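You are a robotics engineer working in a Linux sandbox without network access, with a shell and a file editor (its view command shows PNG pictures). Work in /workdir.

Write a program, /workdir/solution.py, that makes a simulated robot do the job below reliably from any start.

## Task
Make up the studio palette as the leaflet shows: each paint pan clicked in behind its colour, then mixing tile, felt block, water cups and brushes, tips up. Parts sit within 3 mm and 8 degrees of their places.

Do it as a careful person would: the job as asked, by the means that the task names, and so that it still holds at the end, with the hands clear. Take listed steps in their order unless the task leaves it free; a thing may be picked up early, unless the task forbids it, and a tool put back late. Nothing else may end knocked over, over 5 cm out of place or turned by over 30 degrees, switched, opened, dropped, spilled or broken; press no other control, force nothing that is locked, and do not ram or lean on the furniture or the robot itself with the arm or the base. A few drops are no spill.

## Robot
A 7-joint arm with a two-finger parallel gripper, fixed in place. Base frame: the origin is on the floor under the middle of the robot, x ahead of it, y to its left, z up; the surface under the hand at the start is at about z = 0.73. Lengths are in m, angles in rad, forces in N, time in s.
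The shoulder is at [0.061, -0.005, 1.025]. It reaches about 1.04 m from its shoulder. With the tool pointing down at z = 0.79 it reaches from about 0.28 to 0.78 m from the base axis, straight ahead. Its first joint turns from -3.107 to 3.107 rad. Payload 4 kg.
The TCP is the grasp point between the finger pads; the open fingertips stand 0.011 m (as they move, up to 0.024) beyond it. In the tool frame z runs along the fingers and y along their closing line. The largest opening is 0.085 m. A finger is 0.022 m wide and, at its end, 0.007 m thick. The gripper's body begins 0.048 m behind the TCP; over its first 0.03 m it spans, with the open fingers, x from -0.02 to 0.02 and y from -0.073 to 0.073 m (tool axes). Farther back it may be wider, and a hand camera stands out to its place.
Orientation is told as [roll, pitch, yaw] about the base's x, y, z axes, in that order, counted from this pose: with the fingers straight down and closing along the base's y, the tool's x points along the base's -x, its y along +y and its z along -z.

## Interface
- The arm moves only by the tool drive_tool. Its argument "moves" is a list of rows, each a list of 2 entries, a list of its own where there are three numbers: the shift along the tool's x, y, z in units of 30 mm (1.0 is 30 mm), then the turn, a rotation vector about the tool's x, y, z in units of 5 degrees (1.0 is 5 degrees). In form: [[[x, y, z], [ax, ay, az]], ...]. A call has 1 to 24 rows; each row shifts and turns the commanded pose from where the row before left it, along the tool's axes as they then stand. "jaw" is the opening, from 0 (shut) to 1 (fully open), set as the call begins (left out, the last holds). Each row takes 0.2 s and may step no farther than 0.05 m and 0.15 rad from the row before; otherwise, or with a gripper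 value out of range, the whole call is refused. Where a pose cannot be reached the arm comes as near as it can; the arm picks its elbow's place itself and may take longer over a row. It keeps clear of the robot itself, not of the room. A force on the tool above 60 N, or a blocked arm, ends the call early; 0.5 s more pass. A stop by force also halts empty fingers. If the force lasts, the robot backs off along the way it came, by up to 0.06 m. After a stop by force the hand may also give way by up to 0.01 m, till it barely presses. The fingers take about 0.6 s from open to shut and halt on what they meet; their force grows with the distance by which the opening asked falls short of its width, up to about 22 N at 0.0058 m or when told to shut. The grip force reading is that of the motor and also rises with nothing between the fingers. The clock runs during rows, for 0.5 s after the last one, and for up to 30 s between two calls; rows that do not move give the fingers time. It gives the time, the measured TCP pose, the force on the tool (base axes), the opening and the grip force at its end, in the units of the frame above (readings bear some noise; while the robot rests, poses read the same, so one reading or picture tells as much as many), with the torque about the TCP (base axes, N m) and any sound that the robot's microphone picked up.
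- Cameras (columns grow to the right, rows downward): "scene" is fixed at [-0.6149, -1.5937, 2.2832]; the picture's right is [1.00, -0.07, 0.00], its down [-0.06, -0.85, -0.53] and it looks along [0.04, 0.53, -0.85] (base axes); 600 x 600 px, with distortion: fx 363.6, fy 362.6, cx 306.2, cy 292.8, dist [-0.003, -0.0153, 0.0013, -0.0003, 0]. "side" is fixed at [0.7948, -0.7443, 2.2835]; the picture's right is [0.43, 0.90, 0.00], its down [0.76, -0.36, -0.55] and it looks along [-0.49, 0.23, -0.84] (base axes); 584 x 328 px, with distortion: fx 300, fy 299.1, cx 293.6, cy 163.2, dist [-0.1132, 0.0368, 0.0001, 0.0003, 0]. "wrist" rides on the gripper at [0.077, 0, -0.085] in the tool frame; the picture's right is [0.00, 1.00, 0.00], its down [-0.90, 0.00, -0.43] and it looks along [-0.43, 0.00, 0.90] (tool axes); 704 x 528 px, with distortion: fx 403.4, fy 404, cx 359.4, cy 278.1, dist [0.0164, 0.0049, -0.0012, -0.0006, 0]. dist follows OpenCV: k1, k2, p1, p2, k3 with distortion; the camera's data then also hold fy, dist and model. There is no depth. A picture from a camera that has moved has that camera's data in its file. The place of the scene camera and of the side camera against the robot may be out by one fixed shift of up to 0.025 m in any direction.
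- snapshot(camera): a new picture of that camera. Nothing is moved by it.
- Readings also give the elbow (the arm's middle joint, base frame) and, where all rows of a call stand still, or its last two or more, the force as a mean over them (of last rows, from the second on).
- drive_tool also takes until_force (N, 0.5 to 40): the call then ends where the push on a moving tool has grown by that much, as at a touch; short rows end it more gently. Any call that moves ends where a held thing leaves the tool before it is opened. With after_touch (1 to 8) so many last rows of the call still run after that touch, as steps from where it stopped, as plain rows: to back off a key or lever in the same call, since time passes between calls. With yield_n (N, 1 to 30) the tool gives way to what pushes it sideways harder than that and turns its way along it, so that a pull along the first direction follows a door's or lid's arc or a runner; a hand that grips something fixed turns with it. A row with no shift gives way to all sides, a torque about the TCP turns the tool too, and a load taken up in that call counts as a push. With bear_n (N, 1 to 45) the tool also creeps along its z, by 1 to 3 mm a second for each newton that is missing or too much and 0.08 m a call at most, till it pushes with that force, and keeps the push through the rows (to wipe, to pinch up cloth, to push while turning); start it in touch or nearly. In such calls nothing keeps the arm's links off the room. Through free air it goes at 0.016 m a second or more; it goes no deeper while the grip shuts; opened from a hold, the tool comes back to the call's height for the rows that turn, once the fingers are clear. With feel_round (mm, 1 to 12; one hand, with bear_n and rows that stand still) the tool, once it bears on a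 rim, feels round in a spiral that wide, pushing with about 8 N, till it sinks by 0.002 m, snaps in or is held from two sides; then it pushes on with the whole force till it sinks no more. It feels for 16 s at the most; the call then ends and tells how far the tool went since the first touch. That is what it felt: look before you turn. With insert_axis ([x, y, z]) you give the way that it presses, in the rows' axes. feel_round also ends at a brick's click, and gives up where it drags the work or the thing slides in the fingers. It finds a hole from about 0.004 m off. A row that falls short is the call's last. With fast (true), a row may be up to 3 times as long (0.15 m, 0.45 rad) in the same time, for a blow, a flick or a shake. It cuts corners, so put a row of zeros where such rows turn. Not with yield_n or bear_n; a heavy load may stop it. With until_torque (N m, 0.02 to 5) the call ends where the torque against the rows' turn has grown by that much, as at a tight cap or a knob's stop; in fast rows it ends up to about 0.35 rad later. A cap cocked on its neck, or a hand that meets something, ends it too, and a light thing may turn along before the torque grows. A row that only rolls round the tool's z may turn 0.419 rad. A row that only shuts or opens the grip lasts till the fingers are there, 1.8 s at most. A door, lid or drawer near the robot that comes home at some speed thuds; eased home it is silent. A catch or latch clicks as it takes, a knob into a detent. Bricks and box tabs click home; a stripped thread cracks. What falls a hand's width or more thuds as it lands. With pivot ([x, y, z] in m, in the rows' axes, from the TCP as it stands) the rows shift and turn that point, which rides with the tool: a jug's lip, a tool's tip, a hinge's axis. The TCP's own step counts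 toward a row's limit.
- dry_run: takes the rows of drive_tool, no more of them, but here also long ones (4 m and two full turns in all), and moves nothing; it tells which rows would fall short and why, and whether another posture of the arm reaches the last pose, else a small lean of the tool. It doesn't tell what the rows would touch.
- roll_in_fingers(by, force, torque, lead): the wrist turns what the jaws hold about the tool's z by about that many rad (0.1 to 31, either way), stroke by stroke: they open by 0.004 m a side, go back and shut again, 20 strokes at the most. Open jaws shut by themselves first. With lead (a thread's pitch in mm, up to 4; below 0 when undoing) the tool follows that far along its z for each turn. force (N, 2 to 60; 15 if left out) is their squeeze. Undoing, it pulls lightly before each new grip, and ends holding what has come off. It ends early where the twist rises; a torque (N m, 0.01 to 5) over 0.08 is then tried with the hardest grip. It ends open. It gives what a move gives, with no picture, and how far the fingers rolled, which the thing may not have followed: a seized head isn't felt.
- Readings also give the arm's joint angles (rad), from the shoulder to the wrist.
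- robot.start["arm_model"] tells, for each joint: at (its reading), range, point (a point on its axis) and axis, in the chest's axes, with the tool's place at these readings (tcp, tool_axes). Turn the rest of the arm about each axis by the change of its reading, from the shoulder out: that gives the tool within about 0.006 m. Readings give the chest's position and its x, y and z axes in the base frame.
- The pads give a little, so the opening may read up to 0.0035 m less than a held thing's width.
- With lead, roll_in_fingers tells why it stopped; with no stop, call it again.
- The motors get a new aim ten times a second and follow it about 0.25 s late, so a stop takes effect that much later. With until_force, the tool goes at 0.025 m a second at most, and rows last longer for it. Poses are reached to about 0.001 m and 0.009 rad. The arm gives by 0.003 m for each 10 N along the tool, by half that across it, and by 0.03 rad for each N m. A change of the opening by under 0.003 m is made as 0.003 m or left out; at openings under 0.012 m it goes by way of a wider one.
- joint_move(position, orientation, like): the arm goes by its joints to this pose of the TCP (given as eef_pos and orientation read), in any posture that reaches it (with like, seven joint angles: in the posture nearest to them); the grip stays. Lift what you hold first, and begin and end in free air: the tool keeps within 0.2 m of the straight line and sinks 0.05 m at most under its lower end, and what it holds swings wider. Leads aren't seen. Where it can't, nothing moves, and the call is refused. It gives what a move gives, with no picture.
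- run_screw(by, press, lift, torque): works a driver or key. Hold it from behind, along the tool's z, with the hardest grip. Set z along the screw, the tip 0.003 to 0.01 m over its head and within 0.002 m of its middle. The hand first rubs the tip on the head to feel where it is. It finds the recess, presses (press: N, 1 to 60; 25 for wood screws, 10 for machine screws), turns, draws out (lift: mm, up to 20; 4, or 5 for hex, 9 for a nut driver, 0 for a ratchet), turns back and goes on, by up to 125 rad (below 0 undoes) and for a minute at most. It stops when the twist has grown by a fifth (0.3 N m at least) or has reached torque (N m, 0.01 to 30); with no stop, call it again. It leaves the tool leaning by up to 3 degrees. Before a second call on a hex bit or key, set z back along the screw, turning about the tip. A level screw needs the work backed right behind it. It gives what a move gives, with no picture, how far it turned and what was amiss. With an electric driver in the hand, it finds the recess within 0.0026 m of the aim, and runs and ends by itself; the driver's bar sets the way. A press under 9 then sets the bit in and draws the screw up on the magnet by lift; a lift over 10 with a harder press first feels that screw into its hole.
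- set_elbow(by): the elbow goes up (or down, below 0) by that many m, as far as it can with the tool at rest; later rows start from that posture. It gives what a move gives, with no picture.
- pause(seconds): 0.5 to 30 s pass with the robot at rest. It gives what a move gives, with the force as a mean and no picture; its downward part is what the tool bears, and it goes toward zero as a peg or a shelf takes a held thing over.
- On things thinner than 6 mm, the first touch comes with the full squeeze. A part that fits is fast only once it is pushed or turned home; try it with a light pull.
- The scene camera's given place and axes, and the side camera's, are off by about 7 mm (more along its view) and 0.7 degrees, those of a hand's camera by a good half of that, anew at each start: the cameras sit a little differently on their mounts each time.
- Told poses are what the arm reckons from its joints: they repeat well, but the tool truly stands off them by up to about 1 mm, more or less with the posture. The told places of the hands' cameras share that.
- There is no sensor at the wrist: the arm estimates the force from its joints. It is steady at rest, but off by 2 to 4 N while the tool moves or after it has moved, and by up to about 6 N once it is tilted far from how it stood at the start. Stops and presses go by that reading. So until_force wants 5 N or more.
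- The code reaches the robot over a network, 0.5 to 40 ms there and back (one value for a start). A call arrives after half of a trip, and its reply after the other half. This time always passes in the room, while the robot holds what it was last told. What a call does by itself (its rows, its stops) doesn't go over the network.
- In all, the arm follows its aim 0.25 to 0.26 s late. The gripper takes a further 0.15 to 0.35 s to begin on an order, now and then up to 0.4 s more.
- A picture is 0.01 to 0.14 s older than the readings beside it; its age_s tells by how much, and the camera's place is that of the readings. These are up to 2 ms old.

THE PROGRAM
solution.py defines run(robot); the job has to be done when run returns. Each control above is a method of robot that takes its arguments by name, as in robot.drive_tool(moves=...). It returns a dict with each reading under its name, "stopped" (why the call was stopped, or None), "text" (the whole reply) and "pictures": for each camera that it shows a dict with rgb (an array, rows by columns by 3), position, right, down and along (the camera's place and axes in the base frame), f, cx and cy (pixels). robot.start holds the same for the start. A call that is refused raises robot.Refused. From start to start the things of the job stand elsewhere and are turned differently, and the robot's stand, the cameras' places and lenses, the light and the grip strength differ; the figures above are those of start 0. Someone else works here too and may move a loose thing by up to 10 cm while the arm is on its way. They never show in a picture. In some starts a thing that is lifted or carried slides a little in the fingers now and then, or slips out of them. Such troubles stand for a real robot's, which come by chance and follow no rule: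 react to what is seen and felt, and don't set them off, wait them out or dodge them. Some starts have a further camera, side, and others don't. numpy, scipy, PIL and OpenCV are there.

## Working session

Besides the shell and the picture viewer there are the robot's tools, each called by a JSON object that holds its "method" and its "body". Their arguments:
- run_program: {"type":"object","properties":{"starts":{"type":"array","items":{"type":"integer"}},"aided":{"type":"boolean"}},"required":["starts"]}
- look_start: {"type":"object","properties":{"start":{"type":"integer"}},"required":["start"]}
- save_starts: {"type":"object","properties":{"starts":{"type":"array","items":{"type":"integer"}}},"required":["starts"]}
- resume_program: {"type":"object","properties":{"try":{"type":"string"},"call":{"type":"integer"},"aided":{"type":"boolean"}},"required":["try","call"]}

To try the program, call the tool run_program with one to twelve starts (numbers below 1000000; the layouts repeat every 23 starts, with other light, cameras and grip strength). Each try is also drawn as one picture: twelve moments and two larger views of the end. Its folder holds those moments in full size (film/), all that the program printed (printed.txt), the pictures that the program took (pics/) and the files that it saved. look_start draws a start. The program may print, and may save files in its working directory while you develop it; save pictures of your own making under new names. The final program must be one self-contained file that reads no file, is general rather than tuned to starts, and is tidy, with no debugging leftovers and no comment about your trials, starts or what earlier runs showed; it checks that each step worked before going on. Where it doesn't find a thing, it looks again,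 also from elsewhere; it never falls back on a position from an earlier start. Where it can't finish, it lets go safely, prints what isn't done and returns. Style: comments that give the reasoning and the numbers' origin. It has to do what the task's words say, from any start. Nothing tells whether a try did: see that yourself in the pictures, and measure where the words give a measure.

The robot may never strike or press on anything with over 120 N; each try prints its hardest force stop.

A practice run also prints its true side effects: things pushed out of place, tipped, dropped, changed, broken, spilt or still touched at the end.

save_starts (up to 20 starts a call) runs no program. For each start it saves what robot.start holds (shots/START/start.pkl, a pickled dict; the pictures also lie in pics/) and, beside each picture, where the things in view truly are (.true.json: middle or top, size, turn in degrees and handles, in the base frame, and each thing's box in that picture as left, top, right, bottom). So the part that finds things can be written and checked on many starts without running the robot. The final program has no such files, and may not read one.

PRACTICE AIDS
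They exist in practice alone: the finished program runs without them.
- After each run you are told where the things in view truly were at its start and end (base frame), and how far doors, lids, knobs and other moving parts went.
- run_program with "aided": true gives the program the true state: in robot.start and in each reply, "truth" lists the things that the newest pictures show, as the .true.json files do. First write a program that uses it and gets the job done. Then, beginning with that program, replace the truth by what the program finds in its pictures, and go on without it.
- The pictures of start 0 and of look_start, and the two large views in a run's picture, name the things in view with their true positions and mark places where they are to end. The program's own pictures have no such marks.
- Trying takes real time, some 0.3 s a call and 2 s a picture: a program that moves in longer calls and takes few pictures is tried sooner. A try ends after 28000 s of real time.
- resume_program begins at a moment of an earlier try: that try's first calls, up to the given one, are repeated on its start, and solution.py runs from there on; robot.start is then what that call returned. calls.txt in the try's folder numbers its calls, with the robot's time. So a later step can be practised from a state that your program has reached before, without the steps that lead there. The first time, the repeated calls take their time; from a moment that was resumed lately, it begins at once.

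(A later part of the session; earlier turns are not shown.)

{"method": "run_program", "body": {"starts": [5,9,11,13,14,16,17,18,19,20,21,22], "aided": true}}

```text
start 5: the program ran to its end; ended at 631 s after 436 calls; force stops 0; side effects: none; picture: runs/015_start5/film.png
truly, at the start (base frame, m): studio palette middle [0.565, 0.057, 0.751], turned -86.0 degrees; water cup middle [0.652, -0.168, 0.757], turned -123.0 degrees; mop brush middle [0.703, -0.17, 0.805], turned -90.0 degrees; water cup middle [0.64, -0.245, 0.757], turned -90.0 degrees; mop brush middle [0.703, -0.24, 0.805], turned -90.0 degrees; mixing tile middle [0.579, -0.205, 0.746], turned -90.0 degrees; felt blotting block middle [0.52, -0.205, 0.749], turned -90.0 degrees; yellow paint pan middle [0.644, 0.36, 0.742], turned -90.0 degrees; orange paint pan middle [0.528, 0.304, 0.742], turned -90.0 degrees; red paint pan middle [0.702, 0.416, 0.742], turned -90.0 degrees; pink paint pan middle [0.586, 0.36, 0.742], turned -90.0 degrees; purple paint pan middle [0.702, 0.304, 0.742], turned -90.0 degrees; blue paint pan middle [0.528, 0.416, 0.742], turned -90.0 degrees; teal paint pan middle [0.586, 0.304, 0.742], turned -90.0 degrees; green paint pan middle [0.702, 0.36, 0.742], turned -90.0 degrees; brown paint pan middle [0.528, 0.36, 0.742], turned -90.0 degrees
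truly, at the end (base frame, m): studio palette middle [0.562, 0.056, 0.751], turned -86.0 degrees; water cup middle [0.577, -0.058, 0.763], turned -146.0 degrees; mop brush middle [0.636, -0.074, 0.817], turned -87.0 degrees; water cup middle [0.52, -0.063, 0.763], turned -96.0 degrees; mop brush middle [0.632, -0.03, 0.818], turned -69.0 degrees; mixing tile middle [0.616, 0.145, 0.752], turned -86.0 degrees; felt blotting block middle [0.624, 0.043, 0.755], turned -86.0 degrees; yellow paint pan middle [0.561, 0.181, 0.752], turned -86.0 degrees; orange paint pan middle [0.563, 0.146, 0.752], turned -86.0 degrees; red paint pan middle [0.566, 0.111, 0.752], turned -86.0 degrees; pink paint pan middle [0.569, 0.077, 0.752], turned -86.0 degrees; purple paint pan middle [0.572, 0.042, 0.752], turned -86.0 degrees; blue paint pan middle [0.574, 0.007, 0.752], turned -86.0 degrees; teal paint pan middle [0.505, 0.177, 0.752], turned -86.0 degrees; green paint pan middle [0.508, 0.142, 0.752], turned -86.0 degrees; brown paint pan middle [0.51, 0.107, 0.752], turned -86.0 degrees
Try 1 of 6: paint pan 7 is not where it was seen
Try 1 of 6: brush 2 is not in its place yet
Try 2 of 6: brush 2 is not in its place yet
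The palette is made up.

start 9: the program ran to its end; ended at 597 s after 422 calls; force stops 0; side effects: none; picture: runs/015_start9/film.png
truly, at the start (base frame, m): studio palette middle [0.567, 0.069, 0.751], turned -98.0 degrees; water cup middle [0.613, -0.169, 0.757], turned -83.0 degrees; mop brush middle [0.677, -0.167, 0.805], turned -83.0 degrees; water cup middle [0.623, -0.249, 0.757], turned -83.0 degrees; mop brush middle [0.685, -0.237, 0.805], turned -83.0 degrees; mixing tile middle [0.557, -0.216, 0.746], turned -83.0 degrees; felt blotting block middle [0.499, -0.223, 0.749], turned -83.0 degrees; yellow paint pan middle [0.644, 0.36, 0.742], turned -90.0 degrees; orange paint pan middle [0.528, 0.304, 0.742], turned -90.0 degrees; red paint pan middle [0.702, 0.416, 0.742], turned -90.0 degrees; pink paint pan middle [0.586, 0.36, 0.742], turned -90.0 degrees; purple paint pan middle [0.702, 0.304, 0.742], turned -90.0 degrees; blue paint pan middle [0.528, 0.416, 0.742], turned -90.0 degrees; teal paint pan middle [0.586, 0.304, 0.742], turned -90.0 degrees; green paint pan middle [0.702, 0.36, 0.742], turned -90.0 degrees; brown paint pan middle [0.528, 0.36, 0.742], turned -90.0 degrees
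truly, at the end (base frame, m): studio palette middle [0.567, 0.069, 0.751], turned -98.0 degrees; water cup middle [0.557, -0.047, 0.763], turned -94.0 degrees; mop brush middle [0.611, -0.073, 0.817], turned -72.0 degrees; water cup middle [0.499, -0.039, 0.763], turned -103.0 degrees; mop brush middle [0.617, -0.029, 0.817], turned -78.0 degrees; mixing tile middle [0.638, 0.144, 0.752], turned -98.0 degrees; felt blotting block middle [0.623, 0.042, 0.755], turned -98.0 degrees; yellow paint pan middle [0.591, 0.191, 0.752], turned -98.0 degrees; orange paint pan middle [0.587, 0.157, 0.752], turned -98.0 degrees; red paint pan middle [0.582, 0.122, 0.752], turned -98.0 degrees; pink paint pan middle [0.577, 0.087, 0.752], turned -98.0 degrees; purple paint pan middle [0.572, 0.053, 0.752], turned -98.0 degrees; blue paint pan middle [0.568, 0.018, 0.752], turned -98.0 degrees; teal paint pan middle [0.536, 0.199, 0.752], turned -98.0 degrees; green paint pan middle [0.531, 0.164, 0.752], turned -98.0 degrees; brown paint pan middle [0.526, 0.129, 0.752], turned -98.0 degrees
Try 1 of 6: paint pan 11 is not in its place yet
Try 1 of 6: paint pan 12 is not in its place yet
The palette is made up.

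start 11: the program ran to its end; ended at 585 s after 404 calls; force stops 0; side effects: none; picture: runs/015_start11/film.png
truly, at the start (base frame, m): studio palette middle [0.551, -0.044, 0.751], turned -87.0 degrees; water cup middle [0.647, -0.286, 0.757], turned -93.0 degrees; mop brush middle [0.709, -0.295, 0.805], turned -93.0 degrees; water cup middle [0.652, -0.349, 0.757], turned 104.0 degrees; mop brush middle [0.705, -0.365, 0.805], turned -93.0 degrees; mixing tile middle [0.583, -0.323, 0.746], turned -93.0 degrees; felt blotting block middle [0.524, -0.319, 0.749], turned -93.0 degrees; yellow paint pan middle [0.644, 0.26, 0.742], turned -90.0 degrees; orange paint pan middle [0.528, 0.204, 0.742], turned -90.0 degrees; red paint pan middle [0.702, 0.316, 0.742], turned -90.0 degrees; pink paint pan middle [0.586, 0.26, 0.742], turned -90.0 degrees; purple paint pan middle [0.702, 0.204, 0.742], turned -90.0 degrees; blue paint pan middle [0.528, 0.316, 0.742], turned -90.0 degrees; teal paint pan middle [0.586, 0.204, 0.742], turned -90.0 degrees; green paint pan middle [0.702, 0.26, 0.742], turned -90.0 degrees; brown paint pan middle [0.528, 0.26, 0.742], turned -90.0 degrees
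truly, at the end (base frame, m): studio palette middle [0.549, -0.045, 0.751], turned -87.0 degrees; water cup middle [0.503, -0.162, 0.763], turned -97.0 degrees; mop brush middle [0.616, -0.132, 0.817], turned -113.0 degrees; water cup middle [0.56, -0.159, 0.763], turned 101.0 degrees; mop brush middle [0.618, -0.177, 0.817], turned -110.0 degrees; mixing tile middle [0.606, 0.043, 0.752], turned -88.0 degrees; felt blotting block middle [0.61, -0.061, 0.755], turned -88.0 degrees; yellow paint pan middle [0.552, 0.081, 0.752], turned -87.0 degrees; orange paint pan middle [0.553, 0.046, 0.752], turned -87.0 degrees; red paint pan middle [0.555, 0.011, 0.752], turned -87.0 degrees; pink paint pan middle [0.557, -0.024, 0.752], turned -87.0 degrees; purple paint pan middle [0.558, -0.059, 0.752], turned -87.0 degrees; blue paint pan middle [0.56, -0.094, 0.752], turned -87.0 degrees; teal paint pan middle [0.496, 0.078, 0.752], turned -87.0 degrees; green paint pan middle [0.498, 0.043, 0.752], turned -87.0 degrees; brown paint pan middle [0.499, 0.008, 0.752], turned -88.0 degrees
Try 1 of 6: paint pan 8 is not where it was seen
The palette is made up.

start 13: the program ran to its end; ended at 574 s after 405 calls; force stops 0; side effects: none; picture: runs/015_start13/film.png
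truly, at the start (base frame, m): studio palette middle [0.551, 0.077, 0.751], turned -97.0 degrees; water cup middle [0.621, -0.169, 0.757], turned -81.0 degrees; mop brush middle [0.684, -0.164, 0.805], turned -81.0 degrees; water cup middle [0.634, -0.248, 0.757], turned -81.0 degrees; mop brush middle [0.695, -0.233, 0.805], turned -81.0 degrees; mixing tile middle [0.567, -0.219, 0.746], turned -81.0 degrees; felt blotting block middle [0.509, -0.228, 0.749], turned -81.0 degrees; yellow paint pan middle [0.644, 0.36, 0.742], turned -90.0 degrees; orange paint pan middle [0.528, 0.304, 0.742], turned -90.0 degrees; red paint pan middle [0.702, 0.416, 0.742], turned -90.0 degrees; pink paint pan middle [0.586, 0.36, 0.742], turned -90.0 degrees; purple paint pan middle [0.702, 0.304, 0.742], turned -90.0 degrees; blue paint pan middle [0.528, 0.416, 0.742], turned -90.0 degrees; teal paint pan middle [0.586, 0.304, 0.742], turned -90.0 degrees; green paint pan middle [0.702, 0.36, 0.742], turned -90.0 degrees; brown paint pan middle [0.528, 0.36, 0.742], turned -90.0 degrees
truly, at the end (base frame, m): studio palette middle [0.551, 0.077, 0.751], turned -97.0 degrees; water cup middle [0.544, -0.039, 0.763], turned -87.0 degrees; mop brush middle [0.598, -0.064, 0.817], turned -69.0 degrees; water cup middle [0.487, -0.031, 0.763], turned -103.0 degrees; mop brush middle [0.603, -0.02, 0.817], turned -77.0 degrees; mixing tile middle [0.621, 0.154, 0.752], turned -97.0 degrees; felt blotting block middle [0.609, 0.051, 0.755], turned -97.0 degrees; yellow paint pan middle [0.574, 0.2, 0.752], turned -97.0 degrees; orange paint pan middle [0.57, 0.165, 0.752], turned -97.0 degrees; red paint pan middle [0.566, 0.13, 0.752], turned -97.0 degrees; pink paint pan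 middle [0.562, 0.096, 0.752], turned -97.0 degrees; purple paint pan middle [0.558, 0.061, 0.752], turned -98.0 degrees; blue paint pan middle [0.553, 0.026, 0.752], turned -96.0 degrees; teal paint pan middle [0.518, 0.206, 0.752], turned -97.0 degrees; green paint pan middle [0.514, 0.172, 0.752], turned -96.0 degrees; brown paint pan middle [0.51, 0.137, 0.752], turned -97.0 degrees
Try 1 of 6: paint pan 12 is not where it was seen
Try 1 of 6: mixing tile is no longer between the fingers
The palette is made up.

start 14: the program ran to its end; ended at 544 s after 389 calls; force stops 0; side effects: none; picture: runs/015_start14/film.png
truly, at the start (base frame, m): studio palette middle [0.545, 0.011, 0.751], turned -87.0 degrees; water cup middle [0.652, -0.23, 0.757], turned -143.0 degrees; mop brush middle [0.702, -0.223, 0.805], turned -86.0 degrees; water cup middle [0.644, -0.302, 0.757], turned -86.0 degrees; mop brush middle [0.707, -0.293, 0.805], turned -86.0 degrees; mixing tile middle [0.581, -0.266, 0.746], turned -86.0 degrees; felt blotting block middle [0.522, -0.269, 0.749], turned -86.0 degrees; yellow paint pan middle [0.644, 0.31, 0.742], turned -90.0 degrees; orange paint pan middle [0.528, 0.254, 0.742], turned -90.0 degrees; red paint pan middle [0.702, 0.366, 0.742], turned -90.0 degrees; pink paint pan middle [0.586, 0.31, 0.742], turned -90.0 degrees; purple paint pan middle [0.702, 0.254, 0.742], turned -90.0 degrees; blue paint pan middle [0.528, 0.366, 0.742], turned -90.0 degrees; teal paint pan middle [0.586, 0.254, 0.742], turned -90.0 degrees; green paint pan middle [0.702, 0.31, 0.742], turned -90.0 degrees; brown paint pan middle [0.528, 0.31, 0.742], turned -90.0 degrees
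truly, at the end (base frame, m): studio palette middle [0.541, 0.01, 0.751], turned -87.0 degrees; water cup middle [0.494, -0.107, 0.763], turned -171.0 degrees; mop brush middle [0.608, -0.077, 0.817], turned -105.0 degrees; water cup middle [0.553, -0.104, 0.763], turned -114.0 degrees; mop brush middle [0.61, -0.121, 0.817], turned -116.0 degrees; mixing tile middle [0.596, 0.098, 0.752], turned -87.0 degrees; felt blotting block middle [0.601, -0.005, 0.755], turned -87.0 degrees; yellow paint pan middle [0.542, 0.136, 0.752], turned -87.0 degrees; orange paint pan middle [0.544, 0.101, 0.752], turned -87.0 degrees; red paint pan middle [0.546, 0.066, 0.752], turned -87.0 degrees; pink paint pan middle [0.548, 0.031, 0.752], turned -87.0 degrees; purple paint pan middle [0.549, -0.004, 0.752], turned -88.0 degrees; blue paint pan middle [0.551, -0.039, 0.752], turned -87.0 degrees; teal paint pan middle [0.487, 0.133, 0.752], turned -87.0 degrees; green paint pan middle [0.488, 0.098, 0.752], turned -87.0 degrees; brown paint pan middle [0.49, 0.063, 0.752], turned -87.0 degrees
The palette is made up.

start 16: the program ran to its end; ended at 725 s after 471 calls; force stops 0; side effects: none; picture: runs/015_start16/film.png
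truly, at the start (base frame, m): studio palette middle [0.618, -0.039, 0.751], turned -82.0 degrees; water cup middle [0.69, -0.265, 0.757], turned -90.0 degrees; mop brush middle [0.753, -0.27, 0.805], turned -90.0 degrees; water cup middle [0.69, -0.345, 0.757], turned -90.0 degrees; mop brush middle [0.753, -0.34, 0.805], turned -90.0 degrees; mixing tile middle [0.629, -0.305, 0.746], turned -90.0 degrees; felt blotting block middle [0.55, -0.299, 0.749], turned 24.0 degrees; yellow paint pan middle [0.694, 0.26, 0.742], turned -90.0 degrees; orange paint pan middle [0.578, 0.204, 0.742], turned -90.0 degrees; red paint pan middle [0.752, 0.316, 0.742], turned -90.0 degrees; pink paint pan middle [0.636, 0.26, 0.742], turned -90.0 degrees; purple paint pan middle [0.752, 0.204, 0.742], turned -90.0 degrees; blue paint pan middle [0.578, 0.316, 0.742], turned -90.0 degrees; teal paint pan middle [0.636, 0.204, 0.742], turned -90.0 degrees; green paint pan middle [0.752, 0.26, 0.742], turned -90.0 degrees; brown paint pan middle [0.578, 0.26, 0.742], turned -90.0 degrees
truly, at the end (base frame, m): studio palette middle [0.618, -0.039, 0.751], turned -82.0 degrees; water cup middle [0.639, -0.152, 0.763], turned -101.0 degrees; mop brush middle [0.692, -0.12, 0.817], turned -76.0 degrees; water cup middle [0.582, -0.16, 0.763], turned -78.0 degrees; mop brush middle [0.699, -0.164, 0.817], turned -113.0 degrees; mixing tile middle [0.666, 0.053, 0.752], turned -82.0 degrees; felt blotting block middle [0.681, -0.05, 0.755], turned 97.0 degrees; yellow paint pan middle [0.609, 0.086, 0.752], turned -82.0 degrees; orange paint pan middle [0.614, 0.051, 0.752], turned -82.0 degrees; red paint pan middle [0.619, 0.016, 0.752], turned -82.0 degrees; pink paint pan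 middle [0.623, -0.018, 0.752], turned -82.0 degrees; purple paint pan middle [0.628, -0.053, 0.752], turned -82.0 degrees; blue paint pan middle [0.633, -0.088, 0.752], turned -82.0 degrees; teal paint pan middle [0.554, 0.078, 0.752], turned -82.0 degrees; green paint pan middle [0.559, 0.044, 0.752], turned -82.0 degrees; brown paint pan middle [0.563, 0.009, 0.752], turned -82.0 degrees
Try 1 of 6: paint pan 11 is not in its place yet
Try 1 of 6: brush 2 is not in its place yet
Try 2 of 6: brush 2 is not in its place yet
The palette is made up.

start 17: the program ran to its end; ended at 607 s after 425 calls; force stops 0; side effects: none; picture: runs/015_start17/film.png
truly, at the start (base frame, m): studio palette middle [0.539, 0.072, 0.751], turned -85.0 degrees; water cup middle [0.622, -0.171, 0.757], turned -85.0 degrees; mop brush middle [0.685, -0.171, 0.805], turned -85.0 degrees; water cup middle [0.629, -0.251, 0.757], turned -85.0 degrees; mop brush middle [0.691, -0.24, 0.805], turned -85.0 degrees; mixing tile middle [0.565, -0.216, 0.746], turned -85.0 degrees; felt blotting block middle [0.506, -0.221, 0.749], turned -85.0 degrees; yellow paint pan middle [0.644, 0.36, 0.742], turned -90.0 degrees; orange paint pan middle [0.528, 0.304, 0.742], turned -90.0 degrees; red paint pan middle [0.702, 0.416, 0.742], turned -90.0 degrees; pink paint pan middle [0.586, 0.36, 0.742], turned -90.0 degrees; purple paint pan middle [0.702, 0.304, 0.742], turned -90.0 degrees; teal paint pan middle [0.586, 0.304, 0.742], turned -90.0 degrees; green paint pan middle [0.702, 0.36, 0.742], turned -90.0 degrees; brown paint pan middle [0.528, 0.36, 0.742], turned -90.0 degrees; black paint pan middle [0.644, 0.304, 0.742], turned -90.0 degrees
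truly, at the end (base frame, m): studio palette middle [0.538, 0.072, 0.751], turned -85.0 degrees; water cup middle [0.554, -0.042, 0.763], turned -86.0 degrees; mop brush middle [0.614, -0.057, 0.817], turned -81.0 degrees; water cup middle [0.497, -0.047, 0.763], turned -110.0 degrees; mop brush middle [0.609, -0.012, 0.817], turned -72.0 degrees; mixing tile middle [0.59, 0.162, 0.752], turned -85.0 degrees; felt blotting block middle [0.599, 0.059, 0.755], turned -85.0 degrees; yellow paint pan middle [0.535, 0.197, 0.752], turned -84.0 degrees; orange paint pan middle [0.538, 0.163, 0.752], turned -85.0 degrees; red paint pan middle [0.541, 0.128, 0.752], turned -84.0 degrees; pink paint pan middle [0.544, 0.093, 0.752], turned -85.0 degrees; purple paint pan middle [0.547, 0.058, 0.752], turned -85.0 degrees; blue paint pan middle [0.551, 0.023, 0.752], turned -84.0 degrees; teal paint pan middle [0.479, 0.192, 0.752], turned -85.0 degrees; green paint pan middle [0.482, 0.157, 0.752], turned -85.0 degrees; brown paint pan middle [0.485, 0.123, 0.752], turned -85.0 degrees
Try 1 of 6: paint pan 10 is not where it was seen
Try 1 of 6: brush 2 is not in its place yet
The palette is made up.

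start 18: the program ran to its end; ended at 579 s after 406 calls; force stops 0; side effects: none; picture: runs/015_start18/film.png
truly, at the start (base frame, m): studio palette middle [0.542, 0.07, 0.751], turned -103.0 degrees; water cup middle [0.64, -0.165, 0.757], turned -90.0 degrees; mop brush middle [0.703, -0.17, 0.805], turned -90.0 degrees; water cup middle [0.64, -0.245, 0.757], turned -90.0 degrees; mop brush middle [0.703, -0.24, 0.805], turned -90.0 degrees; mixing tile middle [0.579, -0.205, 0.746], turned -90.0 degrees; felt blotting block middle [0.513, -0.185, 0.749], turned -171.0 degrees; yellow paint pan middle [0.644, 0.36, 0.742], turned -90.0 degrees; orange paint pan middle [0.528, 0.304, 0.742], turned -90.0 degrees; red paint pan middle [0.702, 0.416, 0.742], turned -90.0 degrees; pink paint pan middle [0.586, 0.36, 0.742], turned -90.0 degrees; purple paint pan middle [0.702, 0.304, 0.742], turned -90.0 degrees; blue paint pan middle [0.528, 0.416, 0.742], turned -90.0 degrees; teal paint pan middle [0.586, 0.304, 0.742], turned -90.0 degrees; green paint pan middle [0.702, 0.36, 0.742], turned -90.0 degrees; brown paint pan middle [0.528, 0.36, 0.742], turned -90.0 degrees
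truly, at the end (base frame, m): studio palette middle [0.542, 0.07, 0.751], turned -103.0 degrees; water cup middle [0.52, -0.043, 0.763], turned -101.0 degrees; mop brush middle [0.572, -0.075, 0.817], turned -83.0 degrees; water cup middle [0.464, -0.03, 0.763], turned -107.0 degrees; mop brush middle [0.582, -0.032, 0.817], turned -50.0 degrees; mixing tile middle [0.62, 0.138, 0.752], turned -103.0 degrees; felt blotting block middle [0.595, 0.038, 0.755], turned -103.0 degrees; yellow paint pan middle [0.579, 0.19, 0.752], turned -103.0 degrees; orange paint pan middle [0.571, 0.156, 0.752], turned -103.0 degrees; red paint pan middle [0.562, 0.122, 0.752], turned -104.0 degrees; pink paint pan middle [0.554, 0.088, 0.752], turned -103.0 degrees; purple paint pan middle [0.546, 0.054, 0.752], turned -103.0 degrees; blue paint pan middle [0.538, 0.02, 0.752], turned -103.0 degrees; teal paint pan middle [0.524, 0.203, 0.752], turned -103.0 degrees; green paint pan middle [0.516, 0.169, 0.752], turned -103.0 degrees; brown paint pan middle [0.508, 0.135, 0.752], turned -103.0 degrees
Try 1 of 6: brush 2 is not in its place yet
The palette is made up.

start 19: the program ran to its end; ended at 615 s after 402 calls; force stops 0; side effects: none; picture: runs/015_start19/film.png
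truly, at the start (base frame, m): studio palette middle [0.541, -0.028, 0.751], turned -86.0 degrees; water cup middle [0.629, -0.265, 0.757], turned -93.0 degrees; mop brush middle [0.692, -0.273, 0.805], turned -93.0 degrees; water cup middle [0.624, -0.345, 0.757], turned -93.0 degrees; mop brush middle [0.688, -0.343, 0.805], turned -93.0 degrees; mixing tile middle [0.566, -0.301, 0.746], turned -93.0 degrees; felt blotting block middle [0.507, -0.297, 0.749], turned -93.0 degrees; yellow paint pan middle [0.644, 0.26, 0.742], turned -90.0 degrees; orange paint pan middle [0.528, 0.204, 0.742], turned -90.0 degrees; red paint pan middle [0.702, 0.316, 0.742], turned -90.0 degrees; pink paint pan middle [0.586, 0.26, 0.742], turned -90.0 degrees; purple paint pan middle [0.702, 0.204, 0.742], turned -90.0 degrees; blue paint pan middle [0.528, 0.316, 0.742], turned -90.0 degrees; teal paint pan middle [0.586, 0.204, 0.742], turned -90.0 degrees; green paint pan middle [0.702, 0.26, 0.742], turned -90.0 degrees; brown paint pan middle [0.528, 0.26, 0.742], turned -90.0 degrees
truly, at the end (base frame, m): studio palette middle [0.54, -0.028, 0.751], turned -85.0 degrees; water cup middle [0.497, -0.147, 0.763], turned -107.0 degrees; mop brush middle [0.609, -0.113, 0.817], turned -104.0 degrees; water cup middle [0.555, -0.143, 0.763], turned -115.0 degrees; mop brush middle [0.613, -0.158, 0.817], turned -107.0 degrees; mixing tile middle [0.592, 0.061, 0.752], turned -85.0 degrees; felt blotting block middle [0.476, -0.214, 0.746], turned -92.0 degrees; yellow paint pan middle [0.537, 0.097, 0.752], turned -85.0 degrees; orange paint pan middle [0.54, 0.062, 0.752], turned -85.0 degrees; red paint pan middle [0.543, 0.027, 0.752], turned -86.0 degrees; pink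 paint pan middle [0.546, -0.008, 0.752], turned -86.0 degrees; purple paint pan middle [0.549, -0.043, 0.752], turned -85.0 degrees; blue paint pan middle [0.552, -0.078, 0.752], turned -85.0 degrees; teal paint pan middle [0.482, 0.092, 0.752], turned -85.0 degrees; green paint pan middle [0.484, 0.057, 0.752], turned -85.0 degrees; brown paint pan middle [0.487, 0.023, 0.752], turned -85.0 degrees
Try 1 of 6: felt block is no longer between the fingers
Try 2 of 6: the hand has no way to felt block where it fell
Try 3 of 6: the hand has no way to felt block where it fell
Try 4 of 6: the hand has no way to felt block where it fell
Try 5 of 6: the hand has no way to felt block where it fell
Try 6 of 6: the hand has no way to felt block where it fell
Try 1 of 6: the hand has no way to felt block where it fell
Try 2 of 6: the hand has no way to felt block where it fell
Try 3 of 6: the hand has no way to felt block where it fell
Try 4 of 6: the hand has no way to felt block where it fell
Try 5 of 6: the hand has no way to felt block where it fell
Try 6 of 6: the hand has no way to felt block where it fell
Not done: felt block

start 20: the program ran to its end; ended at 577 s after 409 calls; force stops 0; side effects: none; picture: runs/015_start20/film.png
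truly, at the start (base frame, m): studio palette middle [0.557, 0.026, 0.751], turned -83.0 degrees; water cup middle [0.655, -0.255, 0.757], turned 171.0 degrees; mop brush middle [0.705, -0.268, 0.805], turned -106.0 degrees; water cup middle [0.624, -0.322, 0.757], turned -106.0 degrees; mop brush middle [0.686, -0.335, 0.805], turned -106.0 degrees; mixing tile middle [0.577, -0.267, 0.746], turned -106.0 degrees; felt blotting block middle [0.505, -0.249, 0.749], turned 4.0 degrees; yellow paint pan middle [0.644, 0.31, 0.742], turned -90.0 degrees; orange paint pan middle [0.528, 0.254, 0.742], turned -90.0 degrees; red paint pan middle [0.702, 0.366, 0.742], turned -90.0 degrees; pink paint pan middle [0.586, 0.31, 0.742], turned -90.0 degrees; purple paint pan middle [0.702, 0.254, 0.742], turned -90.0 degrees; blue paint pan middle [0.528, 0.366, 0.742], turned -90.0 degrees; teal paint pan middle [0.586, 0.254, 0.742], turned -90.0 degrees; green paint pan middle [0.702, 0.31, 0.742], turned -90.0 degrees; brown paint pan middle [0.528, 0.31, 0.742], turned -90.0 degrees
truly, at the end (base frame, m): studio palette middle [0.556, 0.025, 0.751], turned -82.0 degrees; water cup middle [0.52, -0.097, 0.763], turned 175.0 degrees; mop brush middle [0.575, -0.15, 0.736], turned -82.0 degrees; water cup middle [0.578, -0.088, 0.763], turned -107.0 degrees; mop brush middle [0.637, -0.101, 0.817], turned -105.0 degrees; mixing tile middle [0.605, 0.117, 0.752], turned -82.0 degrees; felt blotting block middle [0.619, 0.014, 0.755], turned 98.0 degrees; yellow paint pan middle [0.548, 0.15, 0.752], turned -82.0 degrees; orange paint pan middle [0.552, 0.115, 0.752], turned -82.0 degrees; red paint pan middle [0.557, 0.08, 0.752], turned -82.0 degrees; pink paint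 pan middle [0.562, 0.046, 0.752], turned -82.0 degrees; purple paint pan middle [0.566, 0.011, 0.752], turned -82.0 degrees; blue paint pan middle [0.571, -0.024, 0.752], turned -82.0 degrees; teal paint pan middle [0.492, 0.142, 0.752], turned -82.0 degrees; green paint pan middle [0.497, 0.108, 0.752], turned -83.0 degrees; brown paint pan middle [0.502, 0.073, 0.752], turned -83.0 degrees
Try 1 of 6: water cup 1 cannot be made out between the fingers
Try 1 of 6: brush 2 is no longer between the fingers
Try 2 of 6: the hand has no way to brush 2 where it fell
Try 3 of 6: the hand has no way to brush 2 where it fell
Try 4 of 6: the hand has no way to brush 2 where it fell
Try 5 of 6: the hand has no way to brush 2 where it fell
Try 6 of 6: the hand has no way to brush 2 where it fell
Try 1 of 6: the hand has no way to brush 2 where it fell
Try 2 of 6: the hand has no way to brush 2 where it fell
Try 3 of 6: the hand has no way to brush 2 where it fell
Try 4 of 6: the hand has no way to brush 2 where it fell
Try 5 of 6: the hand has no way to brush 2 where it fell
Try 6 of 6: the hand has no way to brush 2 where it fell
Not done: brush 2

start 21: the program ran to its end; ended at 628 s after 438 calls; force stops 0; side effects: none; picture: runs/015_start21/film.png
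truly, at the start (base frame, m): studio palette middle [0.544, 0.072, 0.751], turned -103.0 degrees; water cup middle [0.64, -0.165, 0.757], turned -90.0 degrees; mop brush middle [0.703, -0.17, 0.805], turned -90.0 degrees; water cup middle [0.64, -0.245, 0.757], turned -90.0 degrees; mop brush middle [0.703, -0.24, 0.805], turned -90.0 degrees; mixing tile middle [0.579, -0.205, 0.746], turned -90.0 degrees; felt blotting block middle [0.52, -0.205, 0.749], turned -90.0 degrees; yellow paint pan middle [0.644, 0.36, 0.742], turned -90.0 degrees; orange paint pan middle [0.528, 0.304, 0.742], turned -90.0 degrees; red paint pan middle [0.702, 0.416, 0.742], turned -90.0 degrees; pink paint pan middle [0.586, 0.36, 0.742], turned -90.0 degrees; purple paint pan middle [0.702, 0.304, 0.742], turned -90.0 degrees; blue paint pan middle [0.528, 0.416, 0.742], turned -90.0 degrees; teal paint pan middle [0.586, 0.304, 0.742], turned -90.0 degrees; green paint pan middle [0.702, 0.36, 0.742], turned -90.0 degrees; brown paint pan middle [0.528, 0.36, 0.742], turned -90.0 degrees
truly, at the end (base frame, m): studio palette middle [0.541, 0.071, 0.751], turned -103.0 degrees; water cup middle [0.465, -0.031, 0.763], turned -93.0 degrees; mop brush middle [0.572, -0.075, 0.817], turned -84.0 degrees; water cup middle [0.522, -0.043, 0.763], turned -102.0 degrees; mop brush middle [0.583, -0.031, 0.817], turned -89.0 degrees; mixing tile middle [0.618, 0.14, 0.752], turned -103.0 degrees; felt blotting block middle [0.595, 0.04, 0.755], turned -103.0 degrees; yellow paint pan middle [0.576, 0.191, 0.752], turned -103.0 degrees; orange paint pan middle [0.569, 0.157, 0.752], turned -103.0 degrees; red paint pan middle [0.561, 0.123, 0.752], turned -103.0 degrees; pink paint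 pan middle [0.553, 0.088, 0.752], turned -102.0 degrees; purple paint pan middle [0.545, 0.054, 0.752], turned -103.0 degrees; blue paint pan middle [0.538, 0.02, 0.752], turned -103.0 degrees; teal paint pan middle [0.522, 0.203, 0.752], turned -103.0 degrees; green paint pan middle [0.514, 0.169, 0.752], turned -103.0 degrees; brown paint pan middle [0.506, 0.135, 0.752], turned -103.0 degrees
Try 1 of 6: brush 2 is not in its place yet
Try 2 of 6: brush 2 is not in its place yet
The palette is made up.

start 22: the program ran to its end; ended at 57 s after 23 calls; force stops 0; side effects: none; picture: runs/015_start22/film.png
truly, at the start (base frame, m): studio palette middle [0.543, 0.064, 0.751], turned -85.0 degrees; water cup middle [0.639, -0.163, 0.757], turned 175.0 degrees; mop brush middle [0.693, -0.175, 0.805], turned -81.0 degrees; water cup middle [0.642, -0.259, 0.757], turned -81.0 degrees; mop brush middle [0.704, -0.244, 0.805], turned -81.0 degrees; mixing tile middle [0.576, -0.229, 0.746], turned -81.0 degrees; felt blotting block middle [0.518, -0.238, 0.749], turned -81.0 degrees; yellow paint pan middle [0.644, 0.36, 0.742], turned -90.0 degrees; orange paint pan middle [0.528, 0.304, 0.742], turned -90.0 degrees; red paint pan middle [0.702, 0.416, 0.742], turned -90.0 degrees; pink paint pan middle [0.586, 0.36, 0.742], turned -90.0 degrees; purple paint pan middle [0.702, 0.304, 0.742], turned -90.0 degrees; blue paint pan middle [0.528, 0.416, 0.742], turned -90.0 degrees; teal paint pan middle [0.586, 0.304, 0.742], turned -90.0 degrees; green paint pan middle [0.702, 0.36, 0.742], turned -90.0 degrees; brown paint pan middle [0.528, 0.36, 0.742], turned -90.0 degrees
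truly, at the end (base frame, m): studio palette middle [0.543, 0.064, 0.751], turned -85.0 degrees; water cup middle [0.639, -0.163, 0.757], turned 175.0 degrees; mop brush middle [0.693, -0.175, 0.805], turned -81.0 degrees; water cup middle [0.642, -0.259, 0.757], turned -81.0 degrees; mop brush middle [0.704, -0.244, 0.805], turned -81.0 degrees; mixing tile middle [0.576, -0.229, 0.746], turned -81.0 degrees; felt blotting block middle [0.518, -0.238, 0.749], turned -81.0 degrees; yellow paint pan middle [0.644, 0.36, 0.742], turned -90.0 degrees; orange paint pan middle [0.528, 0.304, 0.742], turned -90.0 degrees; red paint pan middle [0.702, 0.416, 0.742], turned -90.0 degrees; pink paint pan middle [0.586, 0.36, 0.742], turned -90.0 degrees; purple paint pan middle [0.702, 0.304, 0.742], turned -90.0 degrees; blue paint pan middle [0.528, 0.416, 0.742], turned -90.0 degrees; teal paint pan middle [0.586, 0.304, 0.742], turned -90.0 degrees; green paint pan middle [0.702, 0.36, 0.742], turned -90.0 degrees; brown paint pan middle [0.528, 0.36, 0.742], turned -90.0 degrees
Stopped: the palette is nowhere to be seen
Not done: paint pan 1, paint pan 2, paint pan 3, paint pan 4, paint pan 5, paint pan 6, paint pan 7, paint pan 8, paint pan 9, paint pan 10, paint pan 11, paint pan 12, mixing tile, felt block, water cup 1, water cup 2, brush 1, brush 2
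```

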